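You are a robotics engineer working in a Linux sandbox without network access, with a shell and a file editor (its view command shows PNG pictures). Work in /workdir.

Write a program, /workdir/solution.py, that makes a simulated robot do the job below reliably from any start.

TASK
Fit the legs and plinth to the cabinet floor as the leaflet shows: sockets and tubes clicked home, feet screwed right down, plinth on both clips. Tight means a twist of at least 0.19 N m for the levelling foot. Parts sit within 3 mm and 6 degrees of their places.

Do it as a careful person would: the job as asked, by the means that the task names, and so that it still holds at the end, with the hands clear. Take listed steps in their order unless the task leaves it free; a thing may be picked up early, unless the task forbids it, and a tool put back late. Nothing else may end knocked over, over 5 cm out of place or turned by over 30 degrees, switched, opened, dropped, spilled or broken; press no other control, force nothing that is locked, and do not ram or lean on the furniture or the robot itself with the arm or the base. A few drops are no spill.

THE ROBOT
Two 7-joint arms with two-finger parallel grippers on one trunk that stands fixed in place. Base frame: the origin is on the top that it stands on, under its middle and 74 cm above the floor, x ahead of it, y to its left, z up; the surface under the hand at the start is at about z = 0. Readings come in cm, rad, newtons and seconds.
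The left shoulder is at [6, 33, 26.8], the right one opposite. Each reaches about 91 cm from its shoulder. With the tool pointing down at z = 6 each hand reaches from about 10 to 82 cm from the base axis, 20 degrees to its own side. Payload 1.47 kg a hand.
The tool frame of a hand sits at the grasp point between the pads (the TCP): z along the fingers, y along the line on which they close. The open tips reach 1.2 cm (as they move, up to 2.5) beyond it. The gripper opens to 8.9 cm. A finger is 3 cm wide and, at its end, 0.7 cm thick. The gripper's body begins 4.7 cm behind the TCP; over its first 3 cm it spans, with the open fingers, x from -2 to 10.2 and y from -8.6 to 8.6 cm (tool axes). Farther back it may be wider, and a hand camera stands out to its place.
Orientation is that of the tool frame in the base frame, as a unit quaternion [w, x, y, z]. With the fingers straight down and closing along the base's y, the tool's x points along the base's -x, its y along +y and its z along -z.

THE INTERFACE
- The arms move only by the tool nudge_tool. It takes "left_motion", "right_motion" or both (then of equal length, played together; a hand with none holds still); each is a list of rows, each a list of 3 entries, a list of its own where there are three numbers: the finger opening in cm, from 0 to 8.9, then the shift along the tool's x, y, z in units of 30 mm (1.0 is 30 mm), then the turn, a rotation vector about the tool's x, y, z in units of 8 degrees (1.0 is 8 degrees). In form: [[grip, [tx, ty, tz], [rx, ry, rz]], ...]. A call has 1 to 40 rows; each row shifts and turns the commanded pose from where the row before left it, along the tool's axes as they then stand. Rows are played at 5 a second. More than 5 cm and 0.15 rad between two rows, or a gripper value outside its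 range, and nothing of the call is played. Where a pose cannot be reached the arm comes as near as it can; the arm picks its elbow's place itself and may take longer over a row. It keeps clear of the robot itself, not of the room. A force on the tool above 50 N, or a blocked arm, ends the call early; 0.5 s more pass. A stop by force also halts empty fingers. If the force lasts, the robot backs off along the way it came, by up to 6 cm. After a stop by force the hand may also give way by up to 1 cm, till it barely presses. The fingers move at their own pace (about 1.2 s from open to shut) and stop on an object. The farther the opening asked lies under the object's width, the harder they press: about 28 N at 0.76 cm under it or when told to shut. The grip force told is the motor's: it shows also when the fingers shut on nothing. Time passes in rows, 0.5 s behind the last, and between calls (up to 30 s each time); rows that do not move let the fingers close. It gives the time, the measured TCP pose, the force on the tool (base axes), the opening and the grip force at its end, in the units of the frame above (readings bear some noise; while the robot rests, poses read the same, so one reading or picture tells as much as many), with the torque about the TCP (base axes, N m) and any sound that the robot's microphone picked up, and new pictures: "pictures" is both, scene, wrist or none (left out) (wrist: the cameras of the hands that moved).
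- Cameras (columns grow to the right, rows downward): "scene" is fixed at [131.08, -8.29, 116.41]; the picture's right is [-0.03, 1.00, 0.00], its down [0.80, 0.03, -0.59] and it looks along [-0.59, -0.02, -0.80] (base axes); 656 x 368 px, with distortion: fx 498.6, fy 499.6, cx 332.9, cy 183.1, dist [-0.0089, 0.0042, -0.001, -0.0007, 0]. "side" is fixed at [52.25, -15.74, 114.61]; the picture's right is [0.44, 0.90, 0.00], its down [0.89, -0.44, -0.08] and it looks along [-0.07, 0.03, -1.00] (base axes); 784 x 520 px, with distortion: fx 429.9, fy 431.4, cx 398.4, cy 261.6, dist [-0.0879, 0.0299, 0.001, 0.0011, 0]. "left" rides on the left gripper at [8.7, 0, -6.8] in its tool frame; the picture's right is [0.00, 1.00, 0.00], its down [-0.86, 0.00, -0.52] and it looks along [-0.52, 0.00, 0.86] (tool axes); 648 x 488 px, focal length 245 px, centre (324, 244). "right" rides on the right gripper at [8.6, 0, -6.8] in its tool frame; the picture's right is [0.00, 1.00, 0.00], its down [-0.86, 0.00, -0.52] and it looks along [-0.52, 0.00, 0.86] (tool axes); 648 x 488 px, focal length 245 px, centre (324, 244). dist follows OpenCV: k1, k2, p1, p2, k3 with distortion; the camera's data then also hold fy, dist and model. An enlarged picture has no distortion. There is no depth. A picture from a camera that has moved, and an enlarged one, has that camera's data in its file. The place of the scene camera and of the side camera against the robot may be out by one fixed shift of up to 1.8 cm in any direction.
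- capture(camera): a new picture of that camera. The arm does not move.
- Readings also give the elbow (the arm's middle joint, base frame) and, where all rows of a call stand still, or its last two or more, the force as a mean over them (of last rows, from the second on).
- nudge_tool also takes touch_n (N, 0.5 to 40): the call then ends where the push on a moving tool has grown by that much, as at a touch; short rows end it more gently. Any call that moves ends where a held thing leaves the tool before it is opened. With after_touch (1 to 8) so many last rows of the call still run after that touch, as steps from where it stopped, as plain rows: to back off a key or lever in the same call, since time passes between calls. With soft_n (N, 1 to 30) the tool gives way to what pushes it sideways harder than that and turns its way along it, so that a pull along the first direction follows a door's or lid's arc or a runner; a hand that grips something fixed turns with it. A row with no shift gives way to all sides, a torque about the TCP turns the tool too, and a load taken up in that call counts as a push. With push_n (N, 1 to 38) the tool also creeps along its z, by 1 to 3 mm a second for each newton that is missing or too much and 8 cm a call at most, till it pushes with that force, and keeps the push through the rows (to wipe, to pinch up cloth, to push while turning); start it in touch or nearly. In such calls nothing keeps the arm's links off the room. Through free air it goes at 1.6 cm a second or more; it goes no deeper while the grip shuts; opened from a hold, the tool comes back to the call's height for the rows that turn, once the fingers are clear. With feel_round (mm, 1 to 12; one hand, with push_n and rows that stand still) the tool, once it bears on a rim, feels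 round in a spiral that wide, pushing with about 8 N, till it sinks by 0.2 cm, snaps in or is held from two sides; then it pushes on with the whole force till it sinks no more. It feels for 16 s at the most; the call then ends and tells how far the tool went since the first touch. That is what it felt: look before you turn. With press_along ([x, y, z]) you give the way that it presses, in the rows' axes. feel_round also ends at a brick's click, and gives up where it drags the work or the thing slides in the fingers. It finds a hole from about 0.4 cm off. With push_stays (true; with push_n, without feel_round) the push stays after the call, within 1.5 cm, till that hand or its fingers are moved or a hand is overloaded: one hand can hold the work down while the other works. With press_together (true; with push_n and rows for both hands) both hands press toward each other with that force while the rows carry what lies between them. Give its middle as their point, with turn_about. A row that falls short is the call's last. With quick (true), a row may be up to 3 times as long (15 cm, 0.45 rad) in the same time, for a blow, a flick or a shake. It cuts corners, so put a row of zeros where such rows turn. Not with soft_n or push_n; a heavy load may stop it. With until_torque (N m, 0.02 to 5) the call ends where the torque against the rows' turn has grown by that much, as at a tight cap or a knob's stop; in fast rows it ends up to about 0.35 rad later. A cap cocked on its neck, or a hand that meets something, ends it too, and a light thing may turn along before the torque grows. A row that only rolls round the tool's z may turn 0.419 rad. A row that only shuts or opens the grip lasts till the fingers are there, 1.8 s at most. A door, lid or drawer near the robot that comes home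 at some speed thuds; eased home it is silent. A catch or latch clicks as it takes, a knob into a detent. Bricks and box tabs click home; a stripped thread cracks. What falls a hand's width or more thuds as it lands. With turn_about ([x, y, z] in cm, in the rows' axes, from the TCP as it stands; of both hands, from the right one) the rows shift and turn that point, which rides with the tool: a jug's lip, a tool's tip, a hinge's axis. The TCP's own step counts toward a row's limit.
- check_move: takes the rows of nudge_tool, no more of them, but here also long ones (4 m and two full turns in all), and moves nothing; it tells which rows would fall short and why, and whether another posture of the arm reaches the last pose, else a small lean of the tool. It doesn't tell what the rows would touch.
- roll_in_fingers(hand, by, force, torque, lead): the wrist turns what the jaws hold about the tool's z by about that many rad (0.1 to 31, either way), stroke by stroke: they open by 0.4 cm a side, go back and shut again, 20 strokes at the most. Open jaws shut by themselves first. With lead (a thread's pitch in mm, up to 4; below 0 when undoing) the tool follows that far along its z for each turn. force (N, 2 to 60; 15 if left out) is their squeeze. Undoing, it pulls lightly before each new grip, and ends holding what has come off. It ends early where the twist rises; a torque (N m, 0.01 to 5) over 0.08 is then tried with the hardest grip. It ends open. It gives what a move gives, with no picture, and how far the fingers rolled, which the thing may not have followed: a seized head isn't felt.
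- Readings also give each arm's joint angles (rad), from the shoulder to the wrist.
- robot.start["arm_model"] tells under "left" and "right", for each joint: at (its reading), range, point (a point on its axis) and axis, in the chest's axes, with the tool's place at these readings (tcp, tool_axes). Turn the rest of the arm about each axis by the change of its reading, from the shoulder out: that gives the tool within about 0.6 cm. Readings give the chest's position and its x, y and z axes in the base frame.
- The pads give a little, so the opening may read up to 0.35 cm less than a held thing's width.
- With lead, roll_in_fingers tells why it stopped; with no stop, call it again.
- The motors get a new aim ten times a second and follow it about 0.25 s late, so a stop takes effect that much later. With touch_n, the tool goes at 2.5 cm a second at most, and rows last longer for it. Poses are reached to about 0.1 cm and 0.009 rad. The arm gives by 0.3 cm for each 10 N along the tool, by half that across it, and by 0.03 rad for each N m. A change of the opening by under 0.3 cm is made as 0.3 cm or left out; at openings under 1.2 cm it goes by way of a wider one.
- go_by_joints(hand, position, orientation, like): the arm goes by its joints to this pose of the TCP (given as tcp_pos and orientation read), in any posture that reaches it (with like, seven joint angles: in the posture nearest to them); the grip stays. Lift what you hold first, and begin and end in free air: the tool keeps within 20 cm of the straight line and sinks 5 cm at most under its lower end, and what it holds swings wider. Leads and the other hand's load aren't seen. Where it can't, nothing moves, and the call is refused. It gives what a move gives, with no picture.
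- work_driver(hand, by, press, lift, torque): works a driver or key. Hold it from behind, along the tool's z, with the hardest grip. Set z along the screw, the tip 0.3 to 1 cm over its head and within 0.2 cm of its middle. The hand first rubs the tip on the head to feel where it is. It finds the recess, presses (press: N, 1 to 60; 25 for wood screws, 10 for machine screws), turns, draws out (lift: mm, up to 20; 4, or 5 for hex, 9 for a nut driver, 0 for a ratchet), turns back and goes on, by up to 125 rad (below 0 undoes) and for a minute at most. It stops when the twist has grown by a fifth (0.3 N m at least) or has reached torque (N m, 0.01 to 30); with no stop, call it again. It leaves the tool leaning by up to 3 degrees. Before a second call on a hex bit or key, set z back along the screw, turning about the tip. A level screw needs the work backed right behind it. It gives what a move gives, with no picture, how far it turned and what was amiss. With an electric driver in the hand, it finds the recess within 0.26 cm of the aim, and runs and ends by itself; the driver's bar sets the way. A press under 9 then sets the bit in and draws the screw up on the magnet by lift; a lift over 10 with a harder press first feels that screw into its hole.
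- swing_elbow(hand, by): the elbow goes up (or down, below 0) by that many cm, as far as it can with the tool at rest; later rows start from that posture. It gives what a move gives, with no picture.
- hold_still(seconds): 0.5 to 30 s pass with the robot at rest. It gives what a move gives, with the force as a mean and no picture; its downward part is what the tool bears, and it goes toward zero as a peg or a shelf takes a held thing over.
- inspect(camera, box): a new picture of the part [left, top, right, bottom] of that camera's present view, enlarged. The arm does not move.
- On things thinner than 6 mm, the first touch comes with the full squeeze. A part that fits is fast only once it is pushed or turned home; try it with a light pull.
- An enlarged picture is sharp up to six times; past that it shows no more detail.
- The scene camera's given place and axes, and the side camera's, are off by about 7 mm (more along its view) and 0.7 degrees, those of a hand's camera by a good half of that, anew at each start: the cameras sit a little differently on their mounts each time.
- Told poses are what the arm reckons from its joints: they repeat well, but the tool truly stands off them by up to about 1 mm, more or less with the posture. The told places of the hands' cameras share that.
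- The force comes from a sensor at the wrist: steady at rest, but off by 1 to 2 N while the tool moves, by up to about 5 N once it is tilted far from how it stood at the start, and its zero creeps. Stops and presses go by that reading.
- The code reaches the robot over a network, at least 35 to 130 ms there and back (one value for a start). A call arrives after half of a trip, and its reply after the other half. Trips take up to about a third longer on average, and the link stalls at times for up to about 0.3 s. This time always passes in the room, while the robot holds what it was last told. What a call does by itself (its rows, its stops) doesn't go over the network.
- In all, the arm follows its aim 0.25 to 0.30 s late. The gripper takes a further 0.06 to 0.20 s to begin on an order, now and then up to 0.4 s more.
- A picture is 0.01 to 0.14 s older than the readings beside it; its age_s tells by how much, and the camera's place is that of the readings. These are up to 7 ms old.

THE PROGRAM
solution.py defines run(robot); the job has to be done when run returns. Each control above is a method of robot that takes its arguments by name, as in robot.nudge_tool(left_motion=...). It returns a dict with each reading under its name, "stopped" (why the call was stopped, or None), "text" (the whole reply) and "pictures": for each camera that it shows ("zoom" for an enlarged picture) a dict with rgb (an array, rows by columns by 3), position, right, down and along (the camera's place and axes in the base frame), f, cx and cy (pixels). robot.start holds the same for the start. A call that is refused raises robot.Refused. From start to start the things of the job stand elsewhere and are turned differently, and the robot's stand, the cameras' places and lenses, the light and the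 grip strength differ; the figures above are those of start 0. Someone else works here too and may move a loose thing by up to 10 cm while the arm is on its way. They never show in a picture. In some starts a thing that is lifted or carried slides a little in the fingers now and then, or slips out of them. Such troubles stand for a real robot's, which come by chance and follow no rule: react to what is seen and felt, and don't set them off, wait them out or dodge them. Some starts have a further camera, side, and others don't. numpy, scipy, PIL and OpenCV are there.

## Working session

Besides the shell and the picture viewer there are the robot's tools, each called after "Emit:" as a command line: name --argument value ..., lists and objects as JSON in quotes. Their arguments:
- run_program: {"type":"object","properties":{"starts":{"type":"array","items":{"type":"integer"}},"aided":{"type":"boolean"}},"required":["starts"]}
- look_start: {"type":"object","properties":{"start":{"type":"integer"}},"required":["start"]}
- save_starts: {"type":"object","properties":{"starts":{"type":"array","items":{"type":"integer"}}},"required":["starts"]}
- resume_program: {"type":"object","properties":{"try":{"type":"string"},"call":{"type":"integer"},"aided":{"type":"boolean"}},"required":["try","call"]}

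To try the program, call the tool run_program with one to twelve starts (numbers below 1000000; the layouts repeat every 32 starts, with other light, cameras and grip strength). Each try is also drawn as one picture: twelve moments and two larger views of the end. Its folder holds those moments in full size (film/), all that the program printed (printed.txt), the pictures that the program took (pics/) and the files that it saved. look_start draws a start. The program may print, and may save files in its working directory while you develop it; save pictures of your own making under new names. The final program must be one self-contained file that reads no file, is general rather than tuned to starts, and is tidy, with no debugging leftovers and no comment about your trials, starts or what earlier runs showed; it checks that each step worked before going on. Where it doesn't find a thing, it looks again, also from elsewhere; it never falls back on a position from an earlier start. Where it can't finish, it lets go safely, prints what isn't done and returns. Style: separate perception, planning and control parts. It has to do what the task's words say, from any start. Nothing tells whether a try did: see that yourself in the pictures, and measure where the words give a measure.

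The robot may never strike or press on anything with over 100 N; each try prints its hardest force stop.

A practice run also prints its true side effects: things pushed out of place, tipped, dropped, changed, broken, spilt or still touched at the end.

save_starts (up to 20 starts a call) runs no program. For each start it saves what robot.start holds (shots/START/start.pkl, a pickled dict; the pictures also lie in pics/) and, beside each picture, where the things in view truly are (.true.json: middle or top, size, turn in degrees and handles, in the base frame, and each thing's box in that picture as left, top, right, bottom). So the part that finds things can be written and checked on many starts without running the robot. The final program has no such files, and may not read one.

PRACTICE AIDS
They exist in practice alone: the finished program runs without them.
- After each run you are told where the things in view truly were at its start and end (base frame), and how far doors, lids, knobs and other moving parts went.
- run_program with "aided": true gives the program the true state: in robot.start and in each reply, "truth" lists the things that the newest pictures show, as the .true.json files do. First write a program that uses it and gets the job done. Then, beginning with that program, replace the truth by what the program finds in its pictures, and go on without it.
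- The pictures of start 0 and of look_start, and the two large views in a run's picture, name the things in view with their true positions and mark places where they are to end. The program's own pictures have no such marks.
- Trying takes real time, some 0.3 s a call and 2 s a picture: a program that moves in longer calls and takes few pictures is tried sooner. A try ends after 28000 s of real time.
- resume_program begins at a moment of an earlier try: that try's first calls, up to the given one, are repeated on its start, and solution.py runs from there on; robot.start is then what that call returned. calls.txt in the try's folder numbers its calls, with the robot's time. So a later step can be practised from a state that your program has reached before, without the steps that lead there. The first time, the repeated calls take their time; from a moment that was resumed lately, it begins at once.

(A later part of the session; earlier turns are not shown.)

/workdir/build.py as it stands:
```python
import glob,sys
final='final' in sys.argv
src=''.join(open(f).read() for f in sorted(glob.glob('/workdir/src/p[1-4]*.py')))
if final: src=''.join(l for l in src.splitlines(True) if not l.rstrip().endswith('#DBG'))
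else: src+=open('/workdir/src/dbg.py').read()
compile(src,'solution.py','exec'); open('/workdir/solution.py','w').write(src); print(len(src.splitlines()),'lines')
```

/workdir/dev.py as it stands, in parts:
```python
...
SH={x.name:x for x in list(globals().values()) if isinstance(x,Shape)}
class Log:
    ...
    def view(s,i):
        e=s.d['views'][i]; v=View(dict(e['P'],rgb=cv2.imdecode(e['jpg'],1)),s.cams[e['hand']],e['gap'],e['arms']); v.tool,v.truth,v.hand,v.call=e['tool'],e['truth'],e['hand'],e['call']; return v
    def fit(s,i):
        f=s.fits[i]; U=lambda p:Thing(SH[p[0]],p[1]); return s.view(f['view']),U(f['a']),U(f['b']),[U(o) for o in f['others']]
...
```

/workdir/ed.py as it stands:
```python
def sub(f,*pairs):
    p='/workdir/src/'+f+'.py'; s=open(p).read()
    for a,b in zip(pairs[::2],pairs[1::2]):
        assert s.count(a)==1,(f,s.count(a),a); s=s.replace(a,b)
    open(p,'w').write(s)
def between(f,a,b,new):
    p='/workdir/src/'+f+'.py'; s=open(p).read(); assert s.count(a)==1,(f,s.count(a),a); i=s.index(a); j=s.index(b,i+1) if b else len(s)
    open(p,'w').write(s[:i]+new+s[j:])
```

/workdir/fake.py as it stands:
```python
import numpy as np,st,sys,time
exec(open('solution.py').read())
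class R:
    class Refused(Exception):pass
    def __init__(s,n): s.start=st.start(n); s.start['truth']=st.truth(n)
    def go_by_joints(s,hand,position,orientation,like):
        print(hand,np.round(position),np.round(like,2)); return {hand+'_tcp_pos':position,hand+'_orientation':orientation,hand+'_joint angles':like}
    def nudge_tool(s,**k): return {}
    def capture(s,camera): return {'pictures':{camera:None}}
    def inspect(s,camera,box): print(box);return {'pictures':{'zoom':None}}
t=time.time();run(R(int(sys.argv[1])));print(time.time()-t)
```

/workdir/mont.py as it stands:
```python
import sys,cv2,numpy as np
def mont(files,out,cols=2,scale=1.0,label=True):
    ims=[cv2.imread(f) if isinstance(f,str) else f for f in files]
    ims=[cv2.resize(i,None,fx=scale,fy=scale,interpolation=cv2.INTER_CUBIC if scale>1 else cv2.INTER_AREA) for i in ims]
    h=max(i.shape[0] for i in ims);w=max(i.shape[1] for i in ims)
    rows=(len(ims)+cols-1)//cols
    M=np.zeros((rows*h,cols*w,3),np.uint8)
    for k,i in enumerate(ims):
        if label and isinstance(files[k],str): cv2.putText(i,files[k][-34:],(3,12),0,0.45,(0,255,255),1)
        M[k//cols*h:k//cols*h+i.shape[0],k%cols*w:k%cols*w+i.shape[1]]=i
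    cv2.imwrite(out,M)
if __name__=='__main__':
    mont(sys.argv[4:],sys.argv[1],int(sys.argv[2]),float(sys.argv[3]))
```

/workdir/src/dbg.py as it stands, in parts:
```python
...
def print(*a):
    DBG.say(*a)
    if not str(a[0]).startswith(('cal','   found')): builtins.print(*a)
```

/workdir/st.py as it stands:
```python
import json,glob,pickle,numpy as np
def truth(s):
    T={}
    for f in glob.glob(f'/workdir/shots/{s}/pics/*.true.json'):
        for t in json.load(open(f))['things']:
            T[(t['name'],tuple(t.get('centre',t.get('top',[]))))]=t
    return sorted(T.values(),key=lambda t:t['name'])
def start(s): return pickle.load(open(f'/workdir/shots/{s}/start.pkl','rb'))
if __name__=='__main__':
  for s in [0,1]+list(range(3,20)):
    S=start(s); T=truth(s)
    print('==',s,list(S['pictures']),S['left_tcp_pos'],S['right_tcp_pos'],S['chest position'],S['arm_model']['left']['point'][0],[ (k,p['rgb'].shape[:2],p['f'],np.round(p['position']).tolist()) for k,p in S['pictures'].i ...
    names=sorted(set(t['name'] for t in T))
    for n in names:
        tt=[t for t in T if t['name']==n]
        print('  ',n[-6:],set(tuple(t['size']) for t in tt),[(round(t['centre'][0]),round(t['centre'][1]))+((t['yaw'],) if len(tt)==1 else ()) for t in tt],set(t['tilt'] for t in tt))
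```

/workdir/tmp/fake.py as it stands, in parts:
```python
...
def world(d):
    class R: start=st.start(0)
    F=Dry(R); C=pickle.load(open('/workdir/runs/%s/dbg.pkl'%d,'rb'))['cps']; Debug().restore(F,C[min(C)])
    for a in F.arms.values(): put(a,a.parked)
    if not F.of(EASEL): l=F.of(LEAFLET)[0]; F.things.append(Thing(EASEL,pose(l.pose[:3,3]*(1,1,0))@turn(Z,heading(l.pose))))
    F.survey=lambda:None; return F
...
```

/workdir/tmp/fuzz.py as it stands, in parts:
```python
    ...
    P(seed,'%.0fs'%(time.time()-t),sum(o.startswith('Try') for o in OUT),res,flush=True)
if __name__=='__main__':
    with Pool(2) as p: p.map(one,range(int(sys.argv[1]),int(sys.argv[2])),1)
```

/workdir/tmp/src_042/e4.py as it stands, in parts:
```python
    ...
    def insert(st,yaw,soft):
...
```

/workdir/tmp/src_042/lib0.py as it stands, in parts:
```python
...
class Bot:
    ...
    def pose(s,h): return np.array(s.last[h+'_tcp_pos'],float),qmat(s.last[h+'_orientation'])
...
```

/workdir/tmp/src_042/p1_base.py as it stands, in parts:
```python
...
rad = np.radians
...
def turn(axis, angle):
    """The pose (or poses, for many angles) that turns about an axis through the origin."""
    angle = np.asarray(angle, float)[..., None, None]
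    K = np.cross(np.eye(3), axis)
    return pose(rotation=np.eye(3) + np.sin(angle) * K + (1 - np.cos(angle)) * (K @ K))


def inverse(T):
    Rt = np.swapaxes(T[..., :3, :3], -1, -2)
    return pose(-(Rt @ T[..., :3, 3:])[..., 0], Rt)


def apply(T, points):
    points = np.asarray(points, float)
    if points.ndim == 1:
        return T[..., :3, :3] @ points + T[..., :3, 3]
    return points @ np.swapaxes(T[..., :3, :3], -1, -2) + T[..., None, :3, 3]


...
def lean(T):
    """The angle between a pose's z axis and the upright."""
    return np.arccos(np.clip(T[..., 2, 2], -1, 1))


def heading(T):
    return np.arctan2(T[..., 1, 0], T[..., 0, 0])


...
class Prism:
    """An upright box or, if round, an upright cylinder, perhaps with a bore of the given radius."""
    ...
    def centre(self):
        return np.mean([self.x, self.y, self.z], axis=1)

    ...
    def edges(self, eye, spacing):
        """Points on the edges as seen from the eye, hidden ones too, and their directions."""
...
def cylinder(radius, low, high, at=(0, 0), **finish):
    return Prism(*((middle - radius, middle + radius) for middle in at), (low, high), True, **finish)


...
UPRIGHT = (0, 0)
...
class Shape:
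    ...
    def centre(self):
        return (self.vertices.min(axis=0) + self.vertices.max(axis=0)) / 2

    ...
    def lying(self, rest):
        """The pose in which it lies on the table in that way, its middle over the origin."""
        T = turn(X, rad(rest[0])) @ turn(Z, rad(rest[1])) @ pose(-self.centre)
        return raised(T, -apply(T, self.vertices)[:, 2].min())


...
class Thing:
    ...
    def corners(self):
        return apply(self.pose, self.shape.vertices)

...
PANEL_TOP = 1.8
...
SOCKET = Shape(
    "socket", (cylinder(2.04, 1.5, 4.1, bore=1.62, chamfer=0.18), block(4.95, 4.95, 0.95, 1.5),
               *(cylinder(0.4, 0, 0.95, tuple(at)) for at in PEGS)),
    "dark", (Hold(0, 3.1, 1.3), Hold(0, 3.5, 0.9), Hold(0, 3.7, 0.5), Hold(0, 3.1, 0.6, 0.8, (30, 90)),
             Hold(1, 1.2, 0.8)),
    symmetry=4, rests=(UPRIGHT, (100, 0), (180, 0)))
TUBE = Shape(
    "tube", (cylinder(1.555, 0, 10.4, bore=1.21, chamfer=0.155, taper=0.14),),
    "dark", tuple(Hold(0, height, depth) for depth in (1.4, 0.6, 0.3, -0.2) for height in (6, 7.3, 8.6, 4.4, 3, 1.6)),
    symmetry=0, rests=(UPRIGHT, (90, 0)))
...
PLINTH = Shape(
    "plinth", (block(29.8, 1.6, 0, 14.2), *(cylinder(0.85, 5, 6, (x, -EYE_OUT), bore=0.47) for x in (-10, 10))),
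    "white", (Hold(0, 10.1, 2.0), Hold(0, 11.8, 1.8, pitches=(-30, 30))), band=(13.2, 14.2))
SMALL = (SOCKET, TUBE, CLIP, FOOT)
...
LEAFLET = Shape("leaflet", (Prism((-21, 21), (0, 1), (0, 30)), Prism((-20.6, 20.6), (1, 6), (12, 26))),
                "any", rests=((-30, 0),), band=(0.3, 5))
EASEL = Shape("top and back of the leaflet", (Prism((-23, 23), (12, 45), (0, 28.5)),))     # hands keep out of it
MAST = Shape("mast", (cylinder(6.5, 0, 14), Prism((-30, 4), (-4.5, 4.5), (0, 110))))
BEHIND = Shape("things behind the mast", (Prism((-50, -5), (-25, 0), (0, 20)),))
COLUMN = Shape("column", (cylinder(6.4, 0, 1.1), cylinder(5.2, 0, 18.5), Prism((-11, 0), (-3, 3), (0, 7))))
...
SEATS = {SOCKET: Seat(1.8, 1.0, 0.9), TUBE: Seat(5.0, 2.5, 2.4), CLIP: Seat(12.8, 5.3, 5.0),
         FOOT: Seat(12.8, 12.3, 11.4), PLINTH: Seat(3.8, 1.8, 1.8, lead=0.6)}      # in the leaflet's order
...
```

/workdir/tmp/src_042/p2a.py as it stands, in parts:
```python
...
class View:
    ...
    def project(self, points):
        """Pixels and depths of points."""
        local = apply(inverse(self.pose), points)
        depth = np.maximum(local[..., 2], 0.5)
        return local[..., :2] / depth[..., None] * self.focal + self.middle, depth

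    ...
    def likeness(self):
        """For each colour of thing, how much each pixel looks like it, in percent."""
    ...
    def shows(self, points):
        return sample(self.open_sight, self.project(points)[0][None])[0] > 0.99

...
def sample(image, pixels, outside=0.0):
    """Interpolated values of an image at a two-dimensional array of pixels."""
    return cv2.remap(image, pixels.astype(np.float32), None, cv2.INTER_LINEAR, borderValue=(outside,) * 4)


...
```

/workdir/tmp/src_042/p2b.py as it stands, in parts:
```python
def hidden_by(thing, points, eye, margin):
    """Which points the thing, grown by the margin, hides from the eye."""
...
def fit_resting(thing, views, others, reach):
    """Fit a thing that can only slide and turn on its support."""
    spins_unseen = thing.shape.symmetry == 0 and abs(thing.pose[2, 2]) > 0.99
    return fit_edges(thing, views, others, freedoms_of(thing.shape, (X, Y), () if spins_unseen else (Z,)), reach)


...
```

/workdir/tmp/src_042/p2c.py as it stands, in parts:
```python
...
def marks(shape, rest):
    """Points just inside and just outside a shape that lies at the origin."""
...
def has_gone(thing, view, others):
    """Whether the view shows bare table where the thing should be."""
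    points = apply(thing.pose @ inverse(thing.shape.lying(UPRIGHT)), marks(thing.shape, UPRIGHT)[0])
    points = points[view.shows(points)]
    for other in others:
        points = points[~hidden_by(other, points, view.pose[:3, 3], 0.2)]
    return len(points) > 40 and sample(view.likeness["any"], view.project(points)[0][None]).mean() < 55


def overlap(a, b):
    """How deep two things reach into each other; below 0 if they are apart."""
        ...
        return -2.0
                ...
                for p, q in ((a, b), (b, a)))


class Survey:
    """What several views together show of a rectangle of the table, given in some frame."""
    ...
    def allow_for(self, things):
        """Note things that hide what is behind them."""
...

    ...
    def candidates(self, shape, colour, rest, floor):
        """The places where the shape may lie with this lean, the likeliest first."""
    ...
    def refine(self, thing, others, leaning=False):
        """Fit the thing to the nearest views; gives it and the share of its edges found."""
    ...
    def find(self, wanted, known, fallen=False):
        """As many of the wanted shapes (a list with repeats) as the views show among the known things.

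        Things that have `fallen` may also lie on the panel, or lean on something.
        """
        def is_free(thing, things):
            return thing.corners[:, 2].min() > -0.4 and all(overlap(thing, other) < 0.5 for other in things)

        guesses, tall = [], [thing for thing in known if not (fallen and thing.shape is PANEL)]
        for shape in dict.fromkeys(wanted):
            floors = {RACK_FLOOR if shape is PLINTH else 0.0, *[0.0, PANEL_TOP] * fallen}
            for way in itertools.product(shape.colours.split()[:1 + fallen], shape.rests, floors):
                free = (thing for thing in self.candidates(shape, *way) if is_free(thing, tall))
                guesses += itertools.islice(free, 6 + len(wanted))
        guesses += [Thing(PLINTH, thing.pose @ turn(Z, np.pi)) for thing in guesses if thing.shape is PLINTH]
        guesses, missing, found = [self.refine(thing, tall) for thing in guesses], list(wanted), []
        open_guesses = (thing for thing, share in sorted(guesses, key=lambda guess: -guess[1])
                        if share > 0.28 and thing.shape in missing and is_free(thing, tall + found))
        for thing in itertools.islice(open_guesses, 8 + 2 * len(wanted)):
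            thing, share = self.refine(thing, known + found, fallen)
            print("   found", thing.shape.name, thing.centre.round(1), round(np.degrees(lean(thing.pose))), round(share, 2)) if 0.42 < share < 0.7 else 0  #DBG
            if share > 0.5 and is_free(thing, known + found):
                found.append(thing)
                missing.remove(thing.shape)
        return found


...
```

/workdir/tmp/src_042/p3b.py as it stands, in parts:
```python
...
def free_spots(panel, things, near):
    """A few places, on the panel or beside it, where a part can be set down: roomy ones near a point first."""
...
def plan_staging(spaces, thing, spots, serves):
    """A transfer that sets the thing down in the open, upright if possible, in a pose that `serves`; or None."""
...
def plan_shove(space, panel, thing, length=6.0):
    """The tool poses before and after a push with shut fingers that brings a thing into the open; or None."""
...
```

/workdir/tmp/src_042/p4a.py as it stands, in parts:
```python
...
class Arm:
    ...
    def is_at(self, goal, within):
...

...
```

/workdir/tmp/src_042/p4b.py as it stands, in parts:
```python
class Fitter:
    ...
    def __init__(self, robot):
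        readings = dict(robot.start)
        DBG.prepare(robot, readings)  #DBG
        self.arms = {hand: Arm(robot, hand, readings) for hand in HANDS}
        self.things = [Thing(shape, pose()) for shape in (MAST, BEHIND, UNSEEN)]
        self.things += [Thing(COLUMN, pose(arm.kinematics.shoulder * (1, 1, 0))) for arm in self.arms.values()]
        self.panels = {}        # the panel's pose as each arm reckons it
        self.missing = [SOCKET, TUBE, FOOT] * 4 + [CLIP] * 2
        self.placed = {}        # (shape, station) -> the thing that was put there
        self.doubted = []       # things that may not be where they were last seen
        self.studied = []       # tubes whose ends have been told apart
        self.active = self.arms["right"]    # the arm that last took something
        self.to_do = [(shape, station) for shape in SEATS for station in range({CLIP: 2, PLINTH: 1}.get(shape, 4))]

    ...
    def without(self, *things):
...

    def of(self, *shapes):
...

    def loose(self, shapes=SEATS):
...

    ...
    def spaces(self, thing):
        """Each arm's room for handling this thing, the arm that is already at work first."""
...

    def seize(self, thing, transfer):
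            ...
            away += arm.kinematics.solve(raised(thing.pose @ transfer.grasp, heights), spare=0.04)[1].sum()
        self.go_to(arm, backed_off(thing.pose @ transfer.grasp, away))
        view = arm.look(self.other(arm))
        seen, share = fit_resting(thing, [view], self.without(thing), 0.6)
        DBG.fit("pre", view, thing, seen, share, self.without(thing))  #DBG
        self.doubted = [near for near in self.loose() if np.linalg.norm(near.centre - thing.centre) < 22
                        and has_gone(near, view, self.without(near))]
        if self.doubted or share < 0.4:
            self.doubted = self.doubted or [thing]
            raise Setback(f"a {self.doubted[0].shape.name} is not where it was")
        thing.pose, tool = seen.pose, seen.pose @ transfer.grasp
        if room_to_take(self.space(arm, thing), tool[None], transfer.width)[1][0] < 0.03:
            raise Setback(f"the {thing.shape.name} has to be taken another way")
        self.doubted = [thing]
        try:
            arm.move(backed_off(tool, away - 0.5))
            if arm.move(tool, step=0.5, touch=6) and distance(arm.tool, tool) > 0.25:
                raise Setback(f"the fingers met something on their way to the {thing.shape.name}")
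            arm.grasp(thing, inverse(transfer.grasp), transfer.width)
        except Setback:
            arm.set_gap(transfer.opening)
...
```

View /workdir/tmp/m.png

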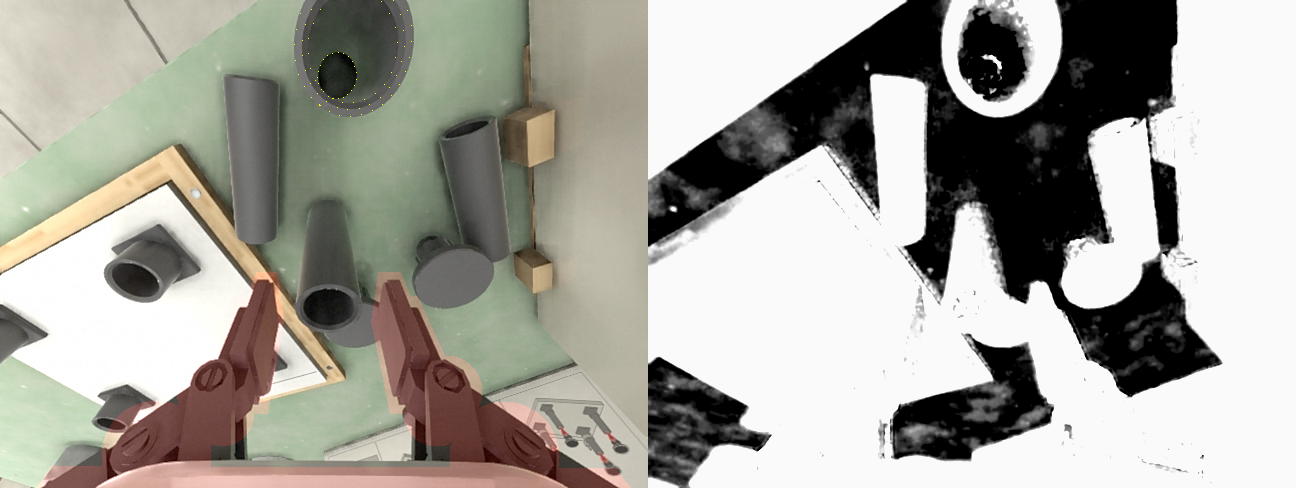

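```bash
cd /workdir && cat > tmp/gone2.py <<'EOF'
exec(open('/workdir/dev.py').read())
from multiprocessing import Pool
import builtins
def level(thing,view,others):
    points = apply(thing.pose @ inverse(thing.shape.lying(UPRIGHT)), marks(thing.shape, UPRIGHT)[0])
    points = points[view.shows(points)]
    for other in others: points = points[~hidden_by(other, points, view.pose[:3, 3], 0.2)]
    return sample(view.likeness["any"], view.project(points)[0][None]).mean() if len(points)>40 else 100
def one(d):
    try: L=Log(d)
    except Exception: return
    o=[]
    for i,f in enumerate(L.fits):
        if f['tag']!='pre': continue
        try: v,a,b,O=L.fit(i)
        except KeyError: return
        A=O+[a]
        for t in A:
            if t.shape in SEATS and np.linalg.norm(t.centre-a.centre)<22 and t.corners[:,2].min()<.6:
                oth=[x for x in A if x is not t]; l=level(t,v,oth)
                if l<65: o.append('#%d %s%s %.0f %.2f'%(i,t.shape.name[0],'*'*(t is a),l,fit_resting(t,[v],oth,0.3)[1]))
    if o: builtins.print(d,' | '.join(o[:4]),flush=True)
with Pool(2) as p: p.map(one,sorted(x.split('/')[1] for x in glob.glob('runs/0[234]*/dbg.pkl') if x[5:8]>='027'),1)
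EOF
timeout 550 python3 tmp/gone2.py; grep -n "SABOT\|found" runs/042_start213/dbg.txt | grep -v steady | tail -8 | cut -c1-120; grep SABOT runs/042_start216/dbg.txt
```

```text
027_start1 #36 t* 53 0.09 | #47 c* 2 0.01
027_start15 #4 s* 11 0.08
029_start32 #4 s* 2 0.06 | #31 t* 60 0.78
029_start35 #8 s* 10 0.17
029_start37 #4 s* 6 0.01
029_start41 #4 s* 3 0.05
030_start42 #40 c* 1 0.01
031_start64 #30 t* 62 0.76
031_start67 #67 p* 61 0.89
031_start70 #44 f* 3 0.05
032_start20 #58 f* 8 0.03
032_start24 #0 s* 24 0.06
032_start25 #0 s* 22 0.03
032_start27 #46 f 34 0.13
032_start28 #0 s* 2 0.03
034_start107 #12 s* 8 0.00
038_start128 #45 t* 52 0.78
038_start141 #12 s* 0 0.02
039_start168 #0 s* 5 0.14
039_start176 #54 f 63 0.77
040_start175 #0 f* 0 0.08
042_start214 #24 f 61 0.35
042_start219 #19 t 26 0.93 | #20 t 27 0.89 | #21 t 31 0.84 | #22 t 28 0.89
101:332 t637    found clip [ 49.  -20.9   0.2] 74 0.62
102:332 t637    found clip [65.6 -7.6  1.6] 90 0.42
103:332 t637    found clip [ 50.8 -22.1   0.4] 99 0.61
104:332 t637    found clip [63.9 -0.9  0.3] 86 0.6
106:343 t682    found socket [8.  1.6 2.2] 37 0.45
107:343 t682    found socket [7.7 1.7 2.6] 124 0.43
110:364 t735    found tube [ 70.7 -21.8   1.5] 90 0.65
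116:405 t838 Giving up: no loose socket was found on the table.
84 t174 SABOTAGE socket [43.9  6.7  7.6]
302 t637 SABOTAGE socket [29.3 20.3  7.6]
323 t692 SABOTAGE socket [37.3  7.8 22.6]
385 t802 SABOTAGE tube [75.9 -7.8 40.8]
556 t1089 SABOTAGE tube [38.3  3.  22.9]
```

```bash
cd /workdir && cat > tmp/spot.py <<'EOF'
exec(open('/workdir/dev.py').read())
ims=[]
for d,p,k in (('042_start213',(8,1.5,2.3),-30),('042_start215',(58.4,-23,4.6),-12)):
    L=Log(d); p=np.array(p,float); idx=[i for n in L.d['notes'][(2 if '213' in d else -1):] for i in n['views']]
    V=[v for v in map(L.view,idx) if v.shows(p[None])[0]]; V.sort(key=lambda v:np.linalg.norm(v.pose[:3,3]-p))
    for v in V[:3:2]:
        c,z=v.project(p); r=int(11*v.focal/z); im=cv2.getRectSubPix(v.rgb[...,::-1].copy(),(2*r,2*r),tuple(map(float,c))); ims.append(cv2.resize(im,(330,330),interpolation=cv2.INTER_CUBIC))
mont(ims,'/workdir/tmp/m.png',4,1)
EOF
python3 tmp/spot.py
```

```text
(no output)
```

View /workdir/tmp/m.png

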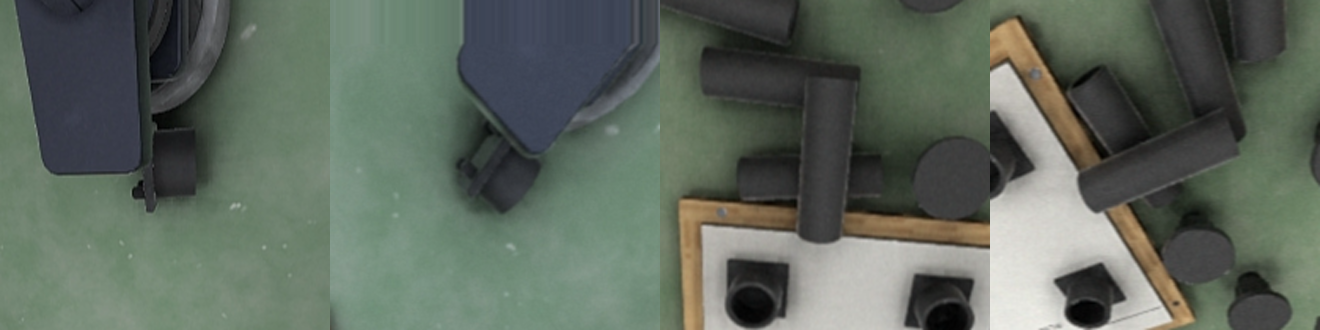

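```bash
cd /workdir && python3 - <<'EOF'
from ed import *
sub('p2c','''    """Whether the view shows bare table where the thing should be."""''','''    """Whether the view shows the table's colour where the thing should be, and not its edges."""''',
'''    return len(points) > 40 and sample(view.likeness["any"], view.project(points)[0][None]).mean() < 55
''','''    bare = len(points) > 40 and sample(view.likeness["any"], view.project(points)[0][None]).mean() < 55
    return bare and fit_resting(thing, [view], others, 0.3)[1] < 0.45
''','''may also lie on the panel, or lean on something.''','''may also lie on the panel or on other parts, or lean on something.''',
'''*[0.0, PANEL_TOP] * fallen}''','''*[0.0, PANEL_TOP, 3.1 * (shape is TUBE)] * fallen}''')
sub('p4b','''            self.doubted = self.doubted or [thing]
''','''            self.doubted = self.doubted or [thing]
            if any(arm.is_at(tool, 1.0) for tool in self.misled):
                arm.barred.append(arm.joints)
            self.misled.append(arm.tool)
''','''        self.studied = [] ''','''        self.misled = []        # tool poses from which things did not look as expected
        self.studied = [] ''')
EOF
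python3 build.py; cat > tmp/ph.py <<'EOF'
exec(open('/workdir/dev.py').read())
def again(d,k):
    L=Log(d); N=L.d['notes'][k]; V=[L.view(i) for i in N['views']]; T=[Thing(SH[a],b) for a,b in N['things']]
    r=np.full(2,26); S=Survey(V,pose(N['middle']*(1,1,0)),-r,r); S.allow_for([t for t in T if t.shape in (MAST,COLUMN,LEAFLET,PLINTH) or t.shape in SMALL and t.corners[:,2].min()>.6])
    return S,T,[SH[m] for m in N['missing']],N
if __name__=='__main__':
  for k in (1,2,3):
    S,T,M,N=again('042_start215',k); print([(f.centre.round(1).tolist(),round(np.degrees(lean(f.pose)))) for f in S.find(M,T,True) if f.shape is TUBE])
  for k,n in enumerate(Log('042_start213').d['notes']):
    if np.abs(n['middle'][:2]-(8,1.5)).max()<24 and k>1:
        S,T,M,N=again('042_start213',k); C=[c for c in S.candidates(SOCKET,'dark',(100,0),0) if np.linalg.norm(c.centre-(8,1.5,2.3))<3]
        G=[S.refine(Thing(SOCKET,pose([8,1.5,0])@turn(Z,a)@SOCKET.lying((100,0))),T) for a in (0,np.pi)]; g=max(G,key=lambda x:x[1])
        print(k,N['middle'].round(),[(c.centre.round(1),round(np.degrees(heading(c.pose))),round(max(overlap(c,o) for o in T),2)) for c in C],'true',g[0].centre.round(1),round(np.degrees(heading(g[0].pose))),round(g[1],2),round(max(overlap(g[0],o) for o in T),2))
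EOF
python3 tmp/ph.py | grep -v "   found"
```

```text
2285 lines
[([70.7, -24.2, 1.5], 90), ([58.6, -23.0, 4.6], 92), ([57.9, -21.2, 1.5], 90), ([64.4, -24.1, 1.5], 90)]
[([70.7, -24.2, 1.5], 90), ([58.6, -23.0, 4.6], 90), ([57.9, -21.2, 1.5], 90), ([64.4, -24.2, 1.5], 90)]
[([70.7, -24.1, 1.5], 90), ([58.6, -23.0, 4.6], 90), ([57.9, -21.2, 1.5], 90), ([64.4, -24.2, 1.5], 90)]
2 [15.  4. 11.] [(array([8.4, 2.2, 2.4]), -87, np.float64(0.3))] true [7.9 1.7 2.4] -177 0.59 1.02
4 [30. 18.  0.] [(array([8.5, 1.9, 2.4]), -73, np.float64(0.1))] true [8.  1.5 2.4] -179 0.75 0.92
7 [16. -0.  0.] [(array([8.3, 1.3, 2.4]), -167, np.float64(0.54))] true [8.  1.5 2.4] -177 0.75 0.94
9 [ 30. -22.   0.] [(array([8.6, 0.6, 2.4]), -153, np.float64(0.35))] true [8.  1.7 2.4] -179 0.5 0.92
15 [18.  7.  0.] [(array([7.8, 1.8, 2.4]), 100, np.float64(0.8))] true [7.9 1.7 2.4] -177 0.58 1.04
```

```bash
cd /workdir; python3 - <<'EOF'
from ed import *
sub('p1_base','(cylinder(6.5, 0, 14), Prism((-30, 4)','(cylinder(5.7, 0, 5), cylinder(6.5, 5, 14), Prism((-30, 4)')
EOF
python3 build.py; cat > tmp/mast.py <<'EOF'
exec(open('/workdir/tmp/fake.py').read().split("def one(d)")[0])
for x,y,a,rest in ((8,1.5,181,(100,0)),(7,5.5,30,(100,0)),(6,7,100,(100,0)),(9,-1,60,(100,0)),(8.5,2,10,(180,0)),(8.5,2,10,(0,0))):
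    F=world('042_start213'); s=min(F.loose([SOCKET]),key=lambda t:t.centre[0]); s.pose=pose([x,y,0])@turn(Z,rad(a))@SOCKET.lying(rest)
    sp=free_spots(F.panels['right'],F.without(s),s.centre); t=plan_staging(F.spaces(s),s,sp,lambda th:True)
    P(x,y,rest,'%.1f'%overlap(s,F.of(MAST)[0]),t and (t.hand,t.dbg),[bool(plan_shove(S,F.panels[h],s)) for h,S in F.spaces(s).items()])
EOF
python3 tmp/mast.py;  python3 tmp/ph.py | grep -v "   found" | tail -5 | sed 's/.*true//'; python3 - <<'EOF' | grep -v "   found"
import sys; sys.path.insert(0,'/workdir/tmp')
from ph import *
for k in (2,4,7,15):
    S,T,M,N=again('042_start213',k); print(k,[f.centre.round(1).tolist() for f in S.find(M,T,True) if f.shape is SOCKET])
EOF
```

```text
2285 lines
8 1.5 (100, 0) 0.1 None [True, True]
7 5.5 (100, 0) -0.1 None [True, True]
6 7 (100, 0) -0.4 ('left', (Hold(piece=0, height=3.5, depth=0.9, aside=0.0, pitches=(-180, 180)), '1.00 0.82')) [True, True]
9 -1 (100, 0) -0.6 ('right', (Hold(piece=0, height=3.5, depth=0.9, aside=0.0, pitches=(-180, 180)), '1.00 1.48')) [True, True]
8.5 2 (180, 0) -0.6 ('left', (Hold(piece=1, height=1.2, depth=0.8, aside=0.0, pitches=(-180, 180)), '1.00 1.50')) [True, True]
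8.5 2 (0, 0) -0.6 ('right', (Hold(piece=0, height=3.5, depth=0.9, aside=0.0, pitches=(-180, 180)), '1.00 1.50')) [True, True]
 [7.9 1.7 2.4] -177 0.57 0.22
 [8.  1.5 2.4] -179 0.76 0.12
 [8.  1.5 2.4] -177 0.75 0.14
 [8.  1.7 2.4] -178 0.5 0.12
 [7.9 1.7 2.4] -177 0.57 0.24
2 [[7.9, 1.7, 2.4]]
4 []
7 [[8.0, 1.5, 2.4]]
15 [[7.9, 1.7, 2.4]]
```

```bash
cd /workdir && cat tmp/drop.txt; ls tmp/hook.py 2>&1 | tail -1; timeout 500 python3 tmp/fuzz.py 300 312 | cut -c1-150; python3 build.py final && python3 tmp/lint.py; awk 'length>120' solution.py | wc -l; python3 build.py; cp -r src tmp/src_043
```

```text
0
ls: cannot access 'tmp/hook.py': No such file or directory
301 34s 7 ok
302 7s 0 ok
303 2s 0 ok
300 49s 10 ok
305 14s 12 gave up plinth: refused <- ['shut on nothing.', 'a plinth is not where it was.', 'a plinth is not where it was.']
306 3s 2 ok
304 27s 12 ok
307 17s 8 ok
309 5s 1 ok
310 4s 0 ok
311 4s 0 ok
308 32s 5 ok
2192 lines
defined once only ['run']
undefined set()
attr never read []
triple blank []
0
2285 lines
```

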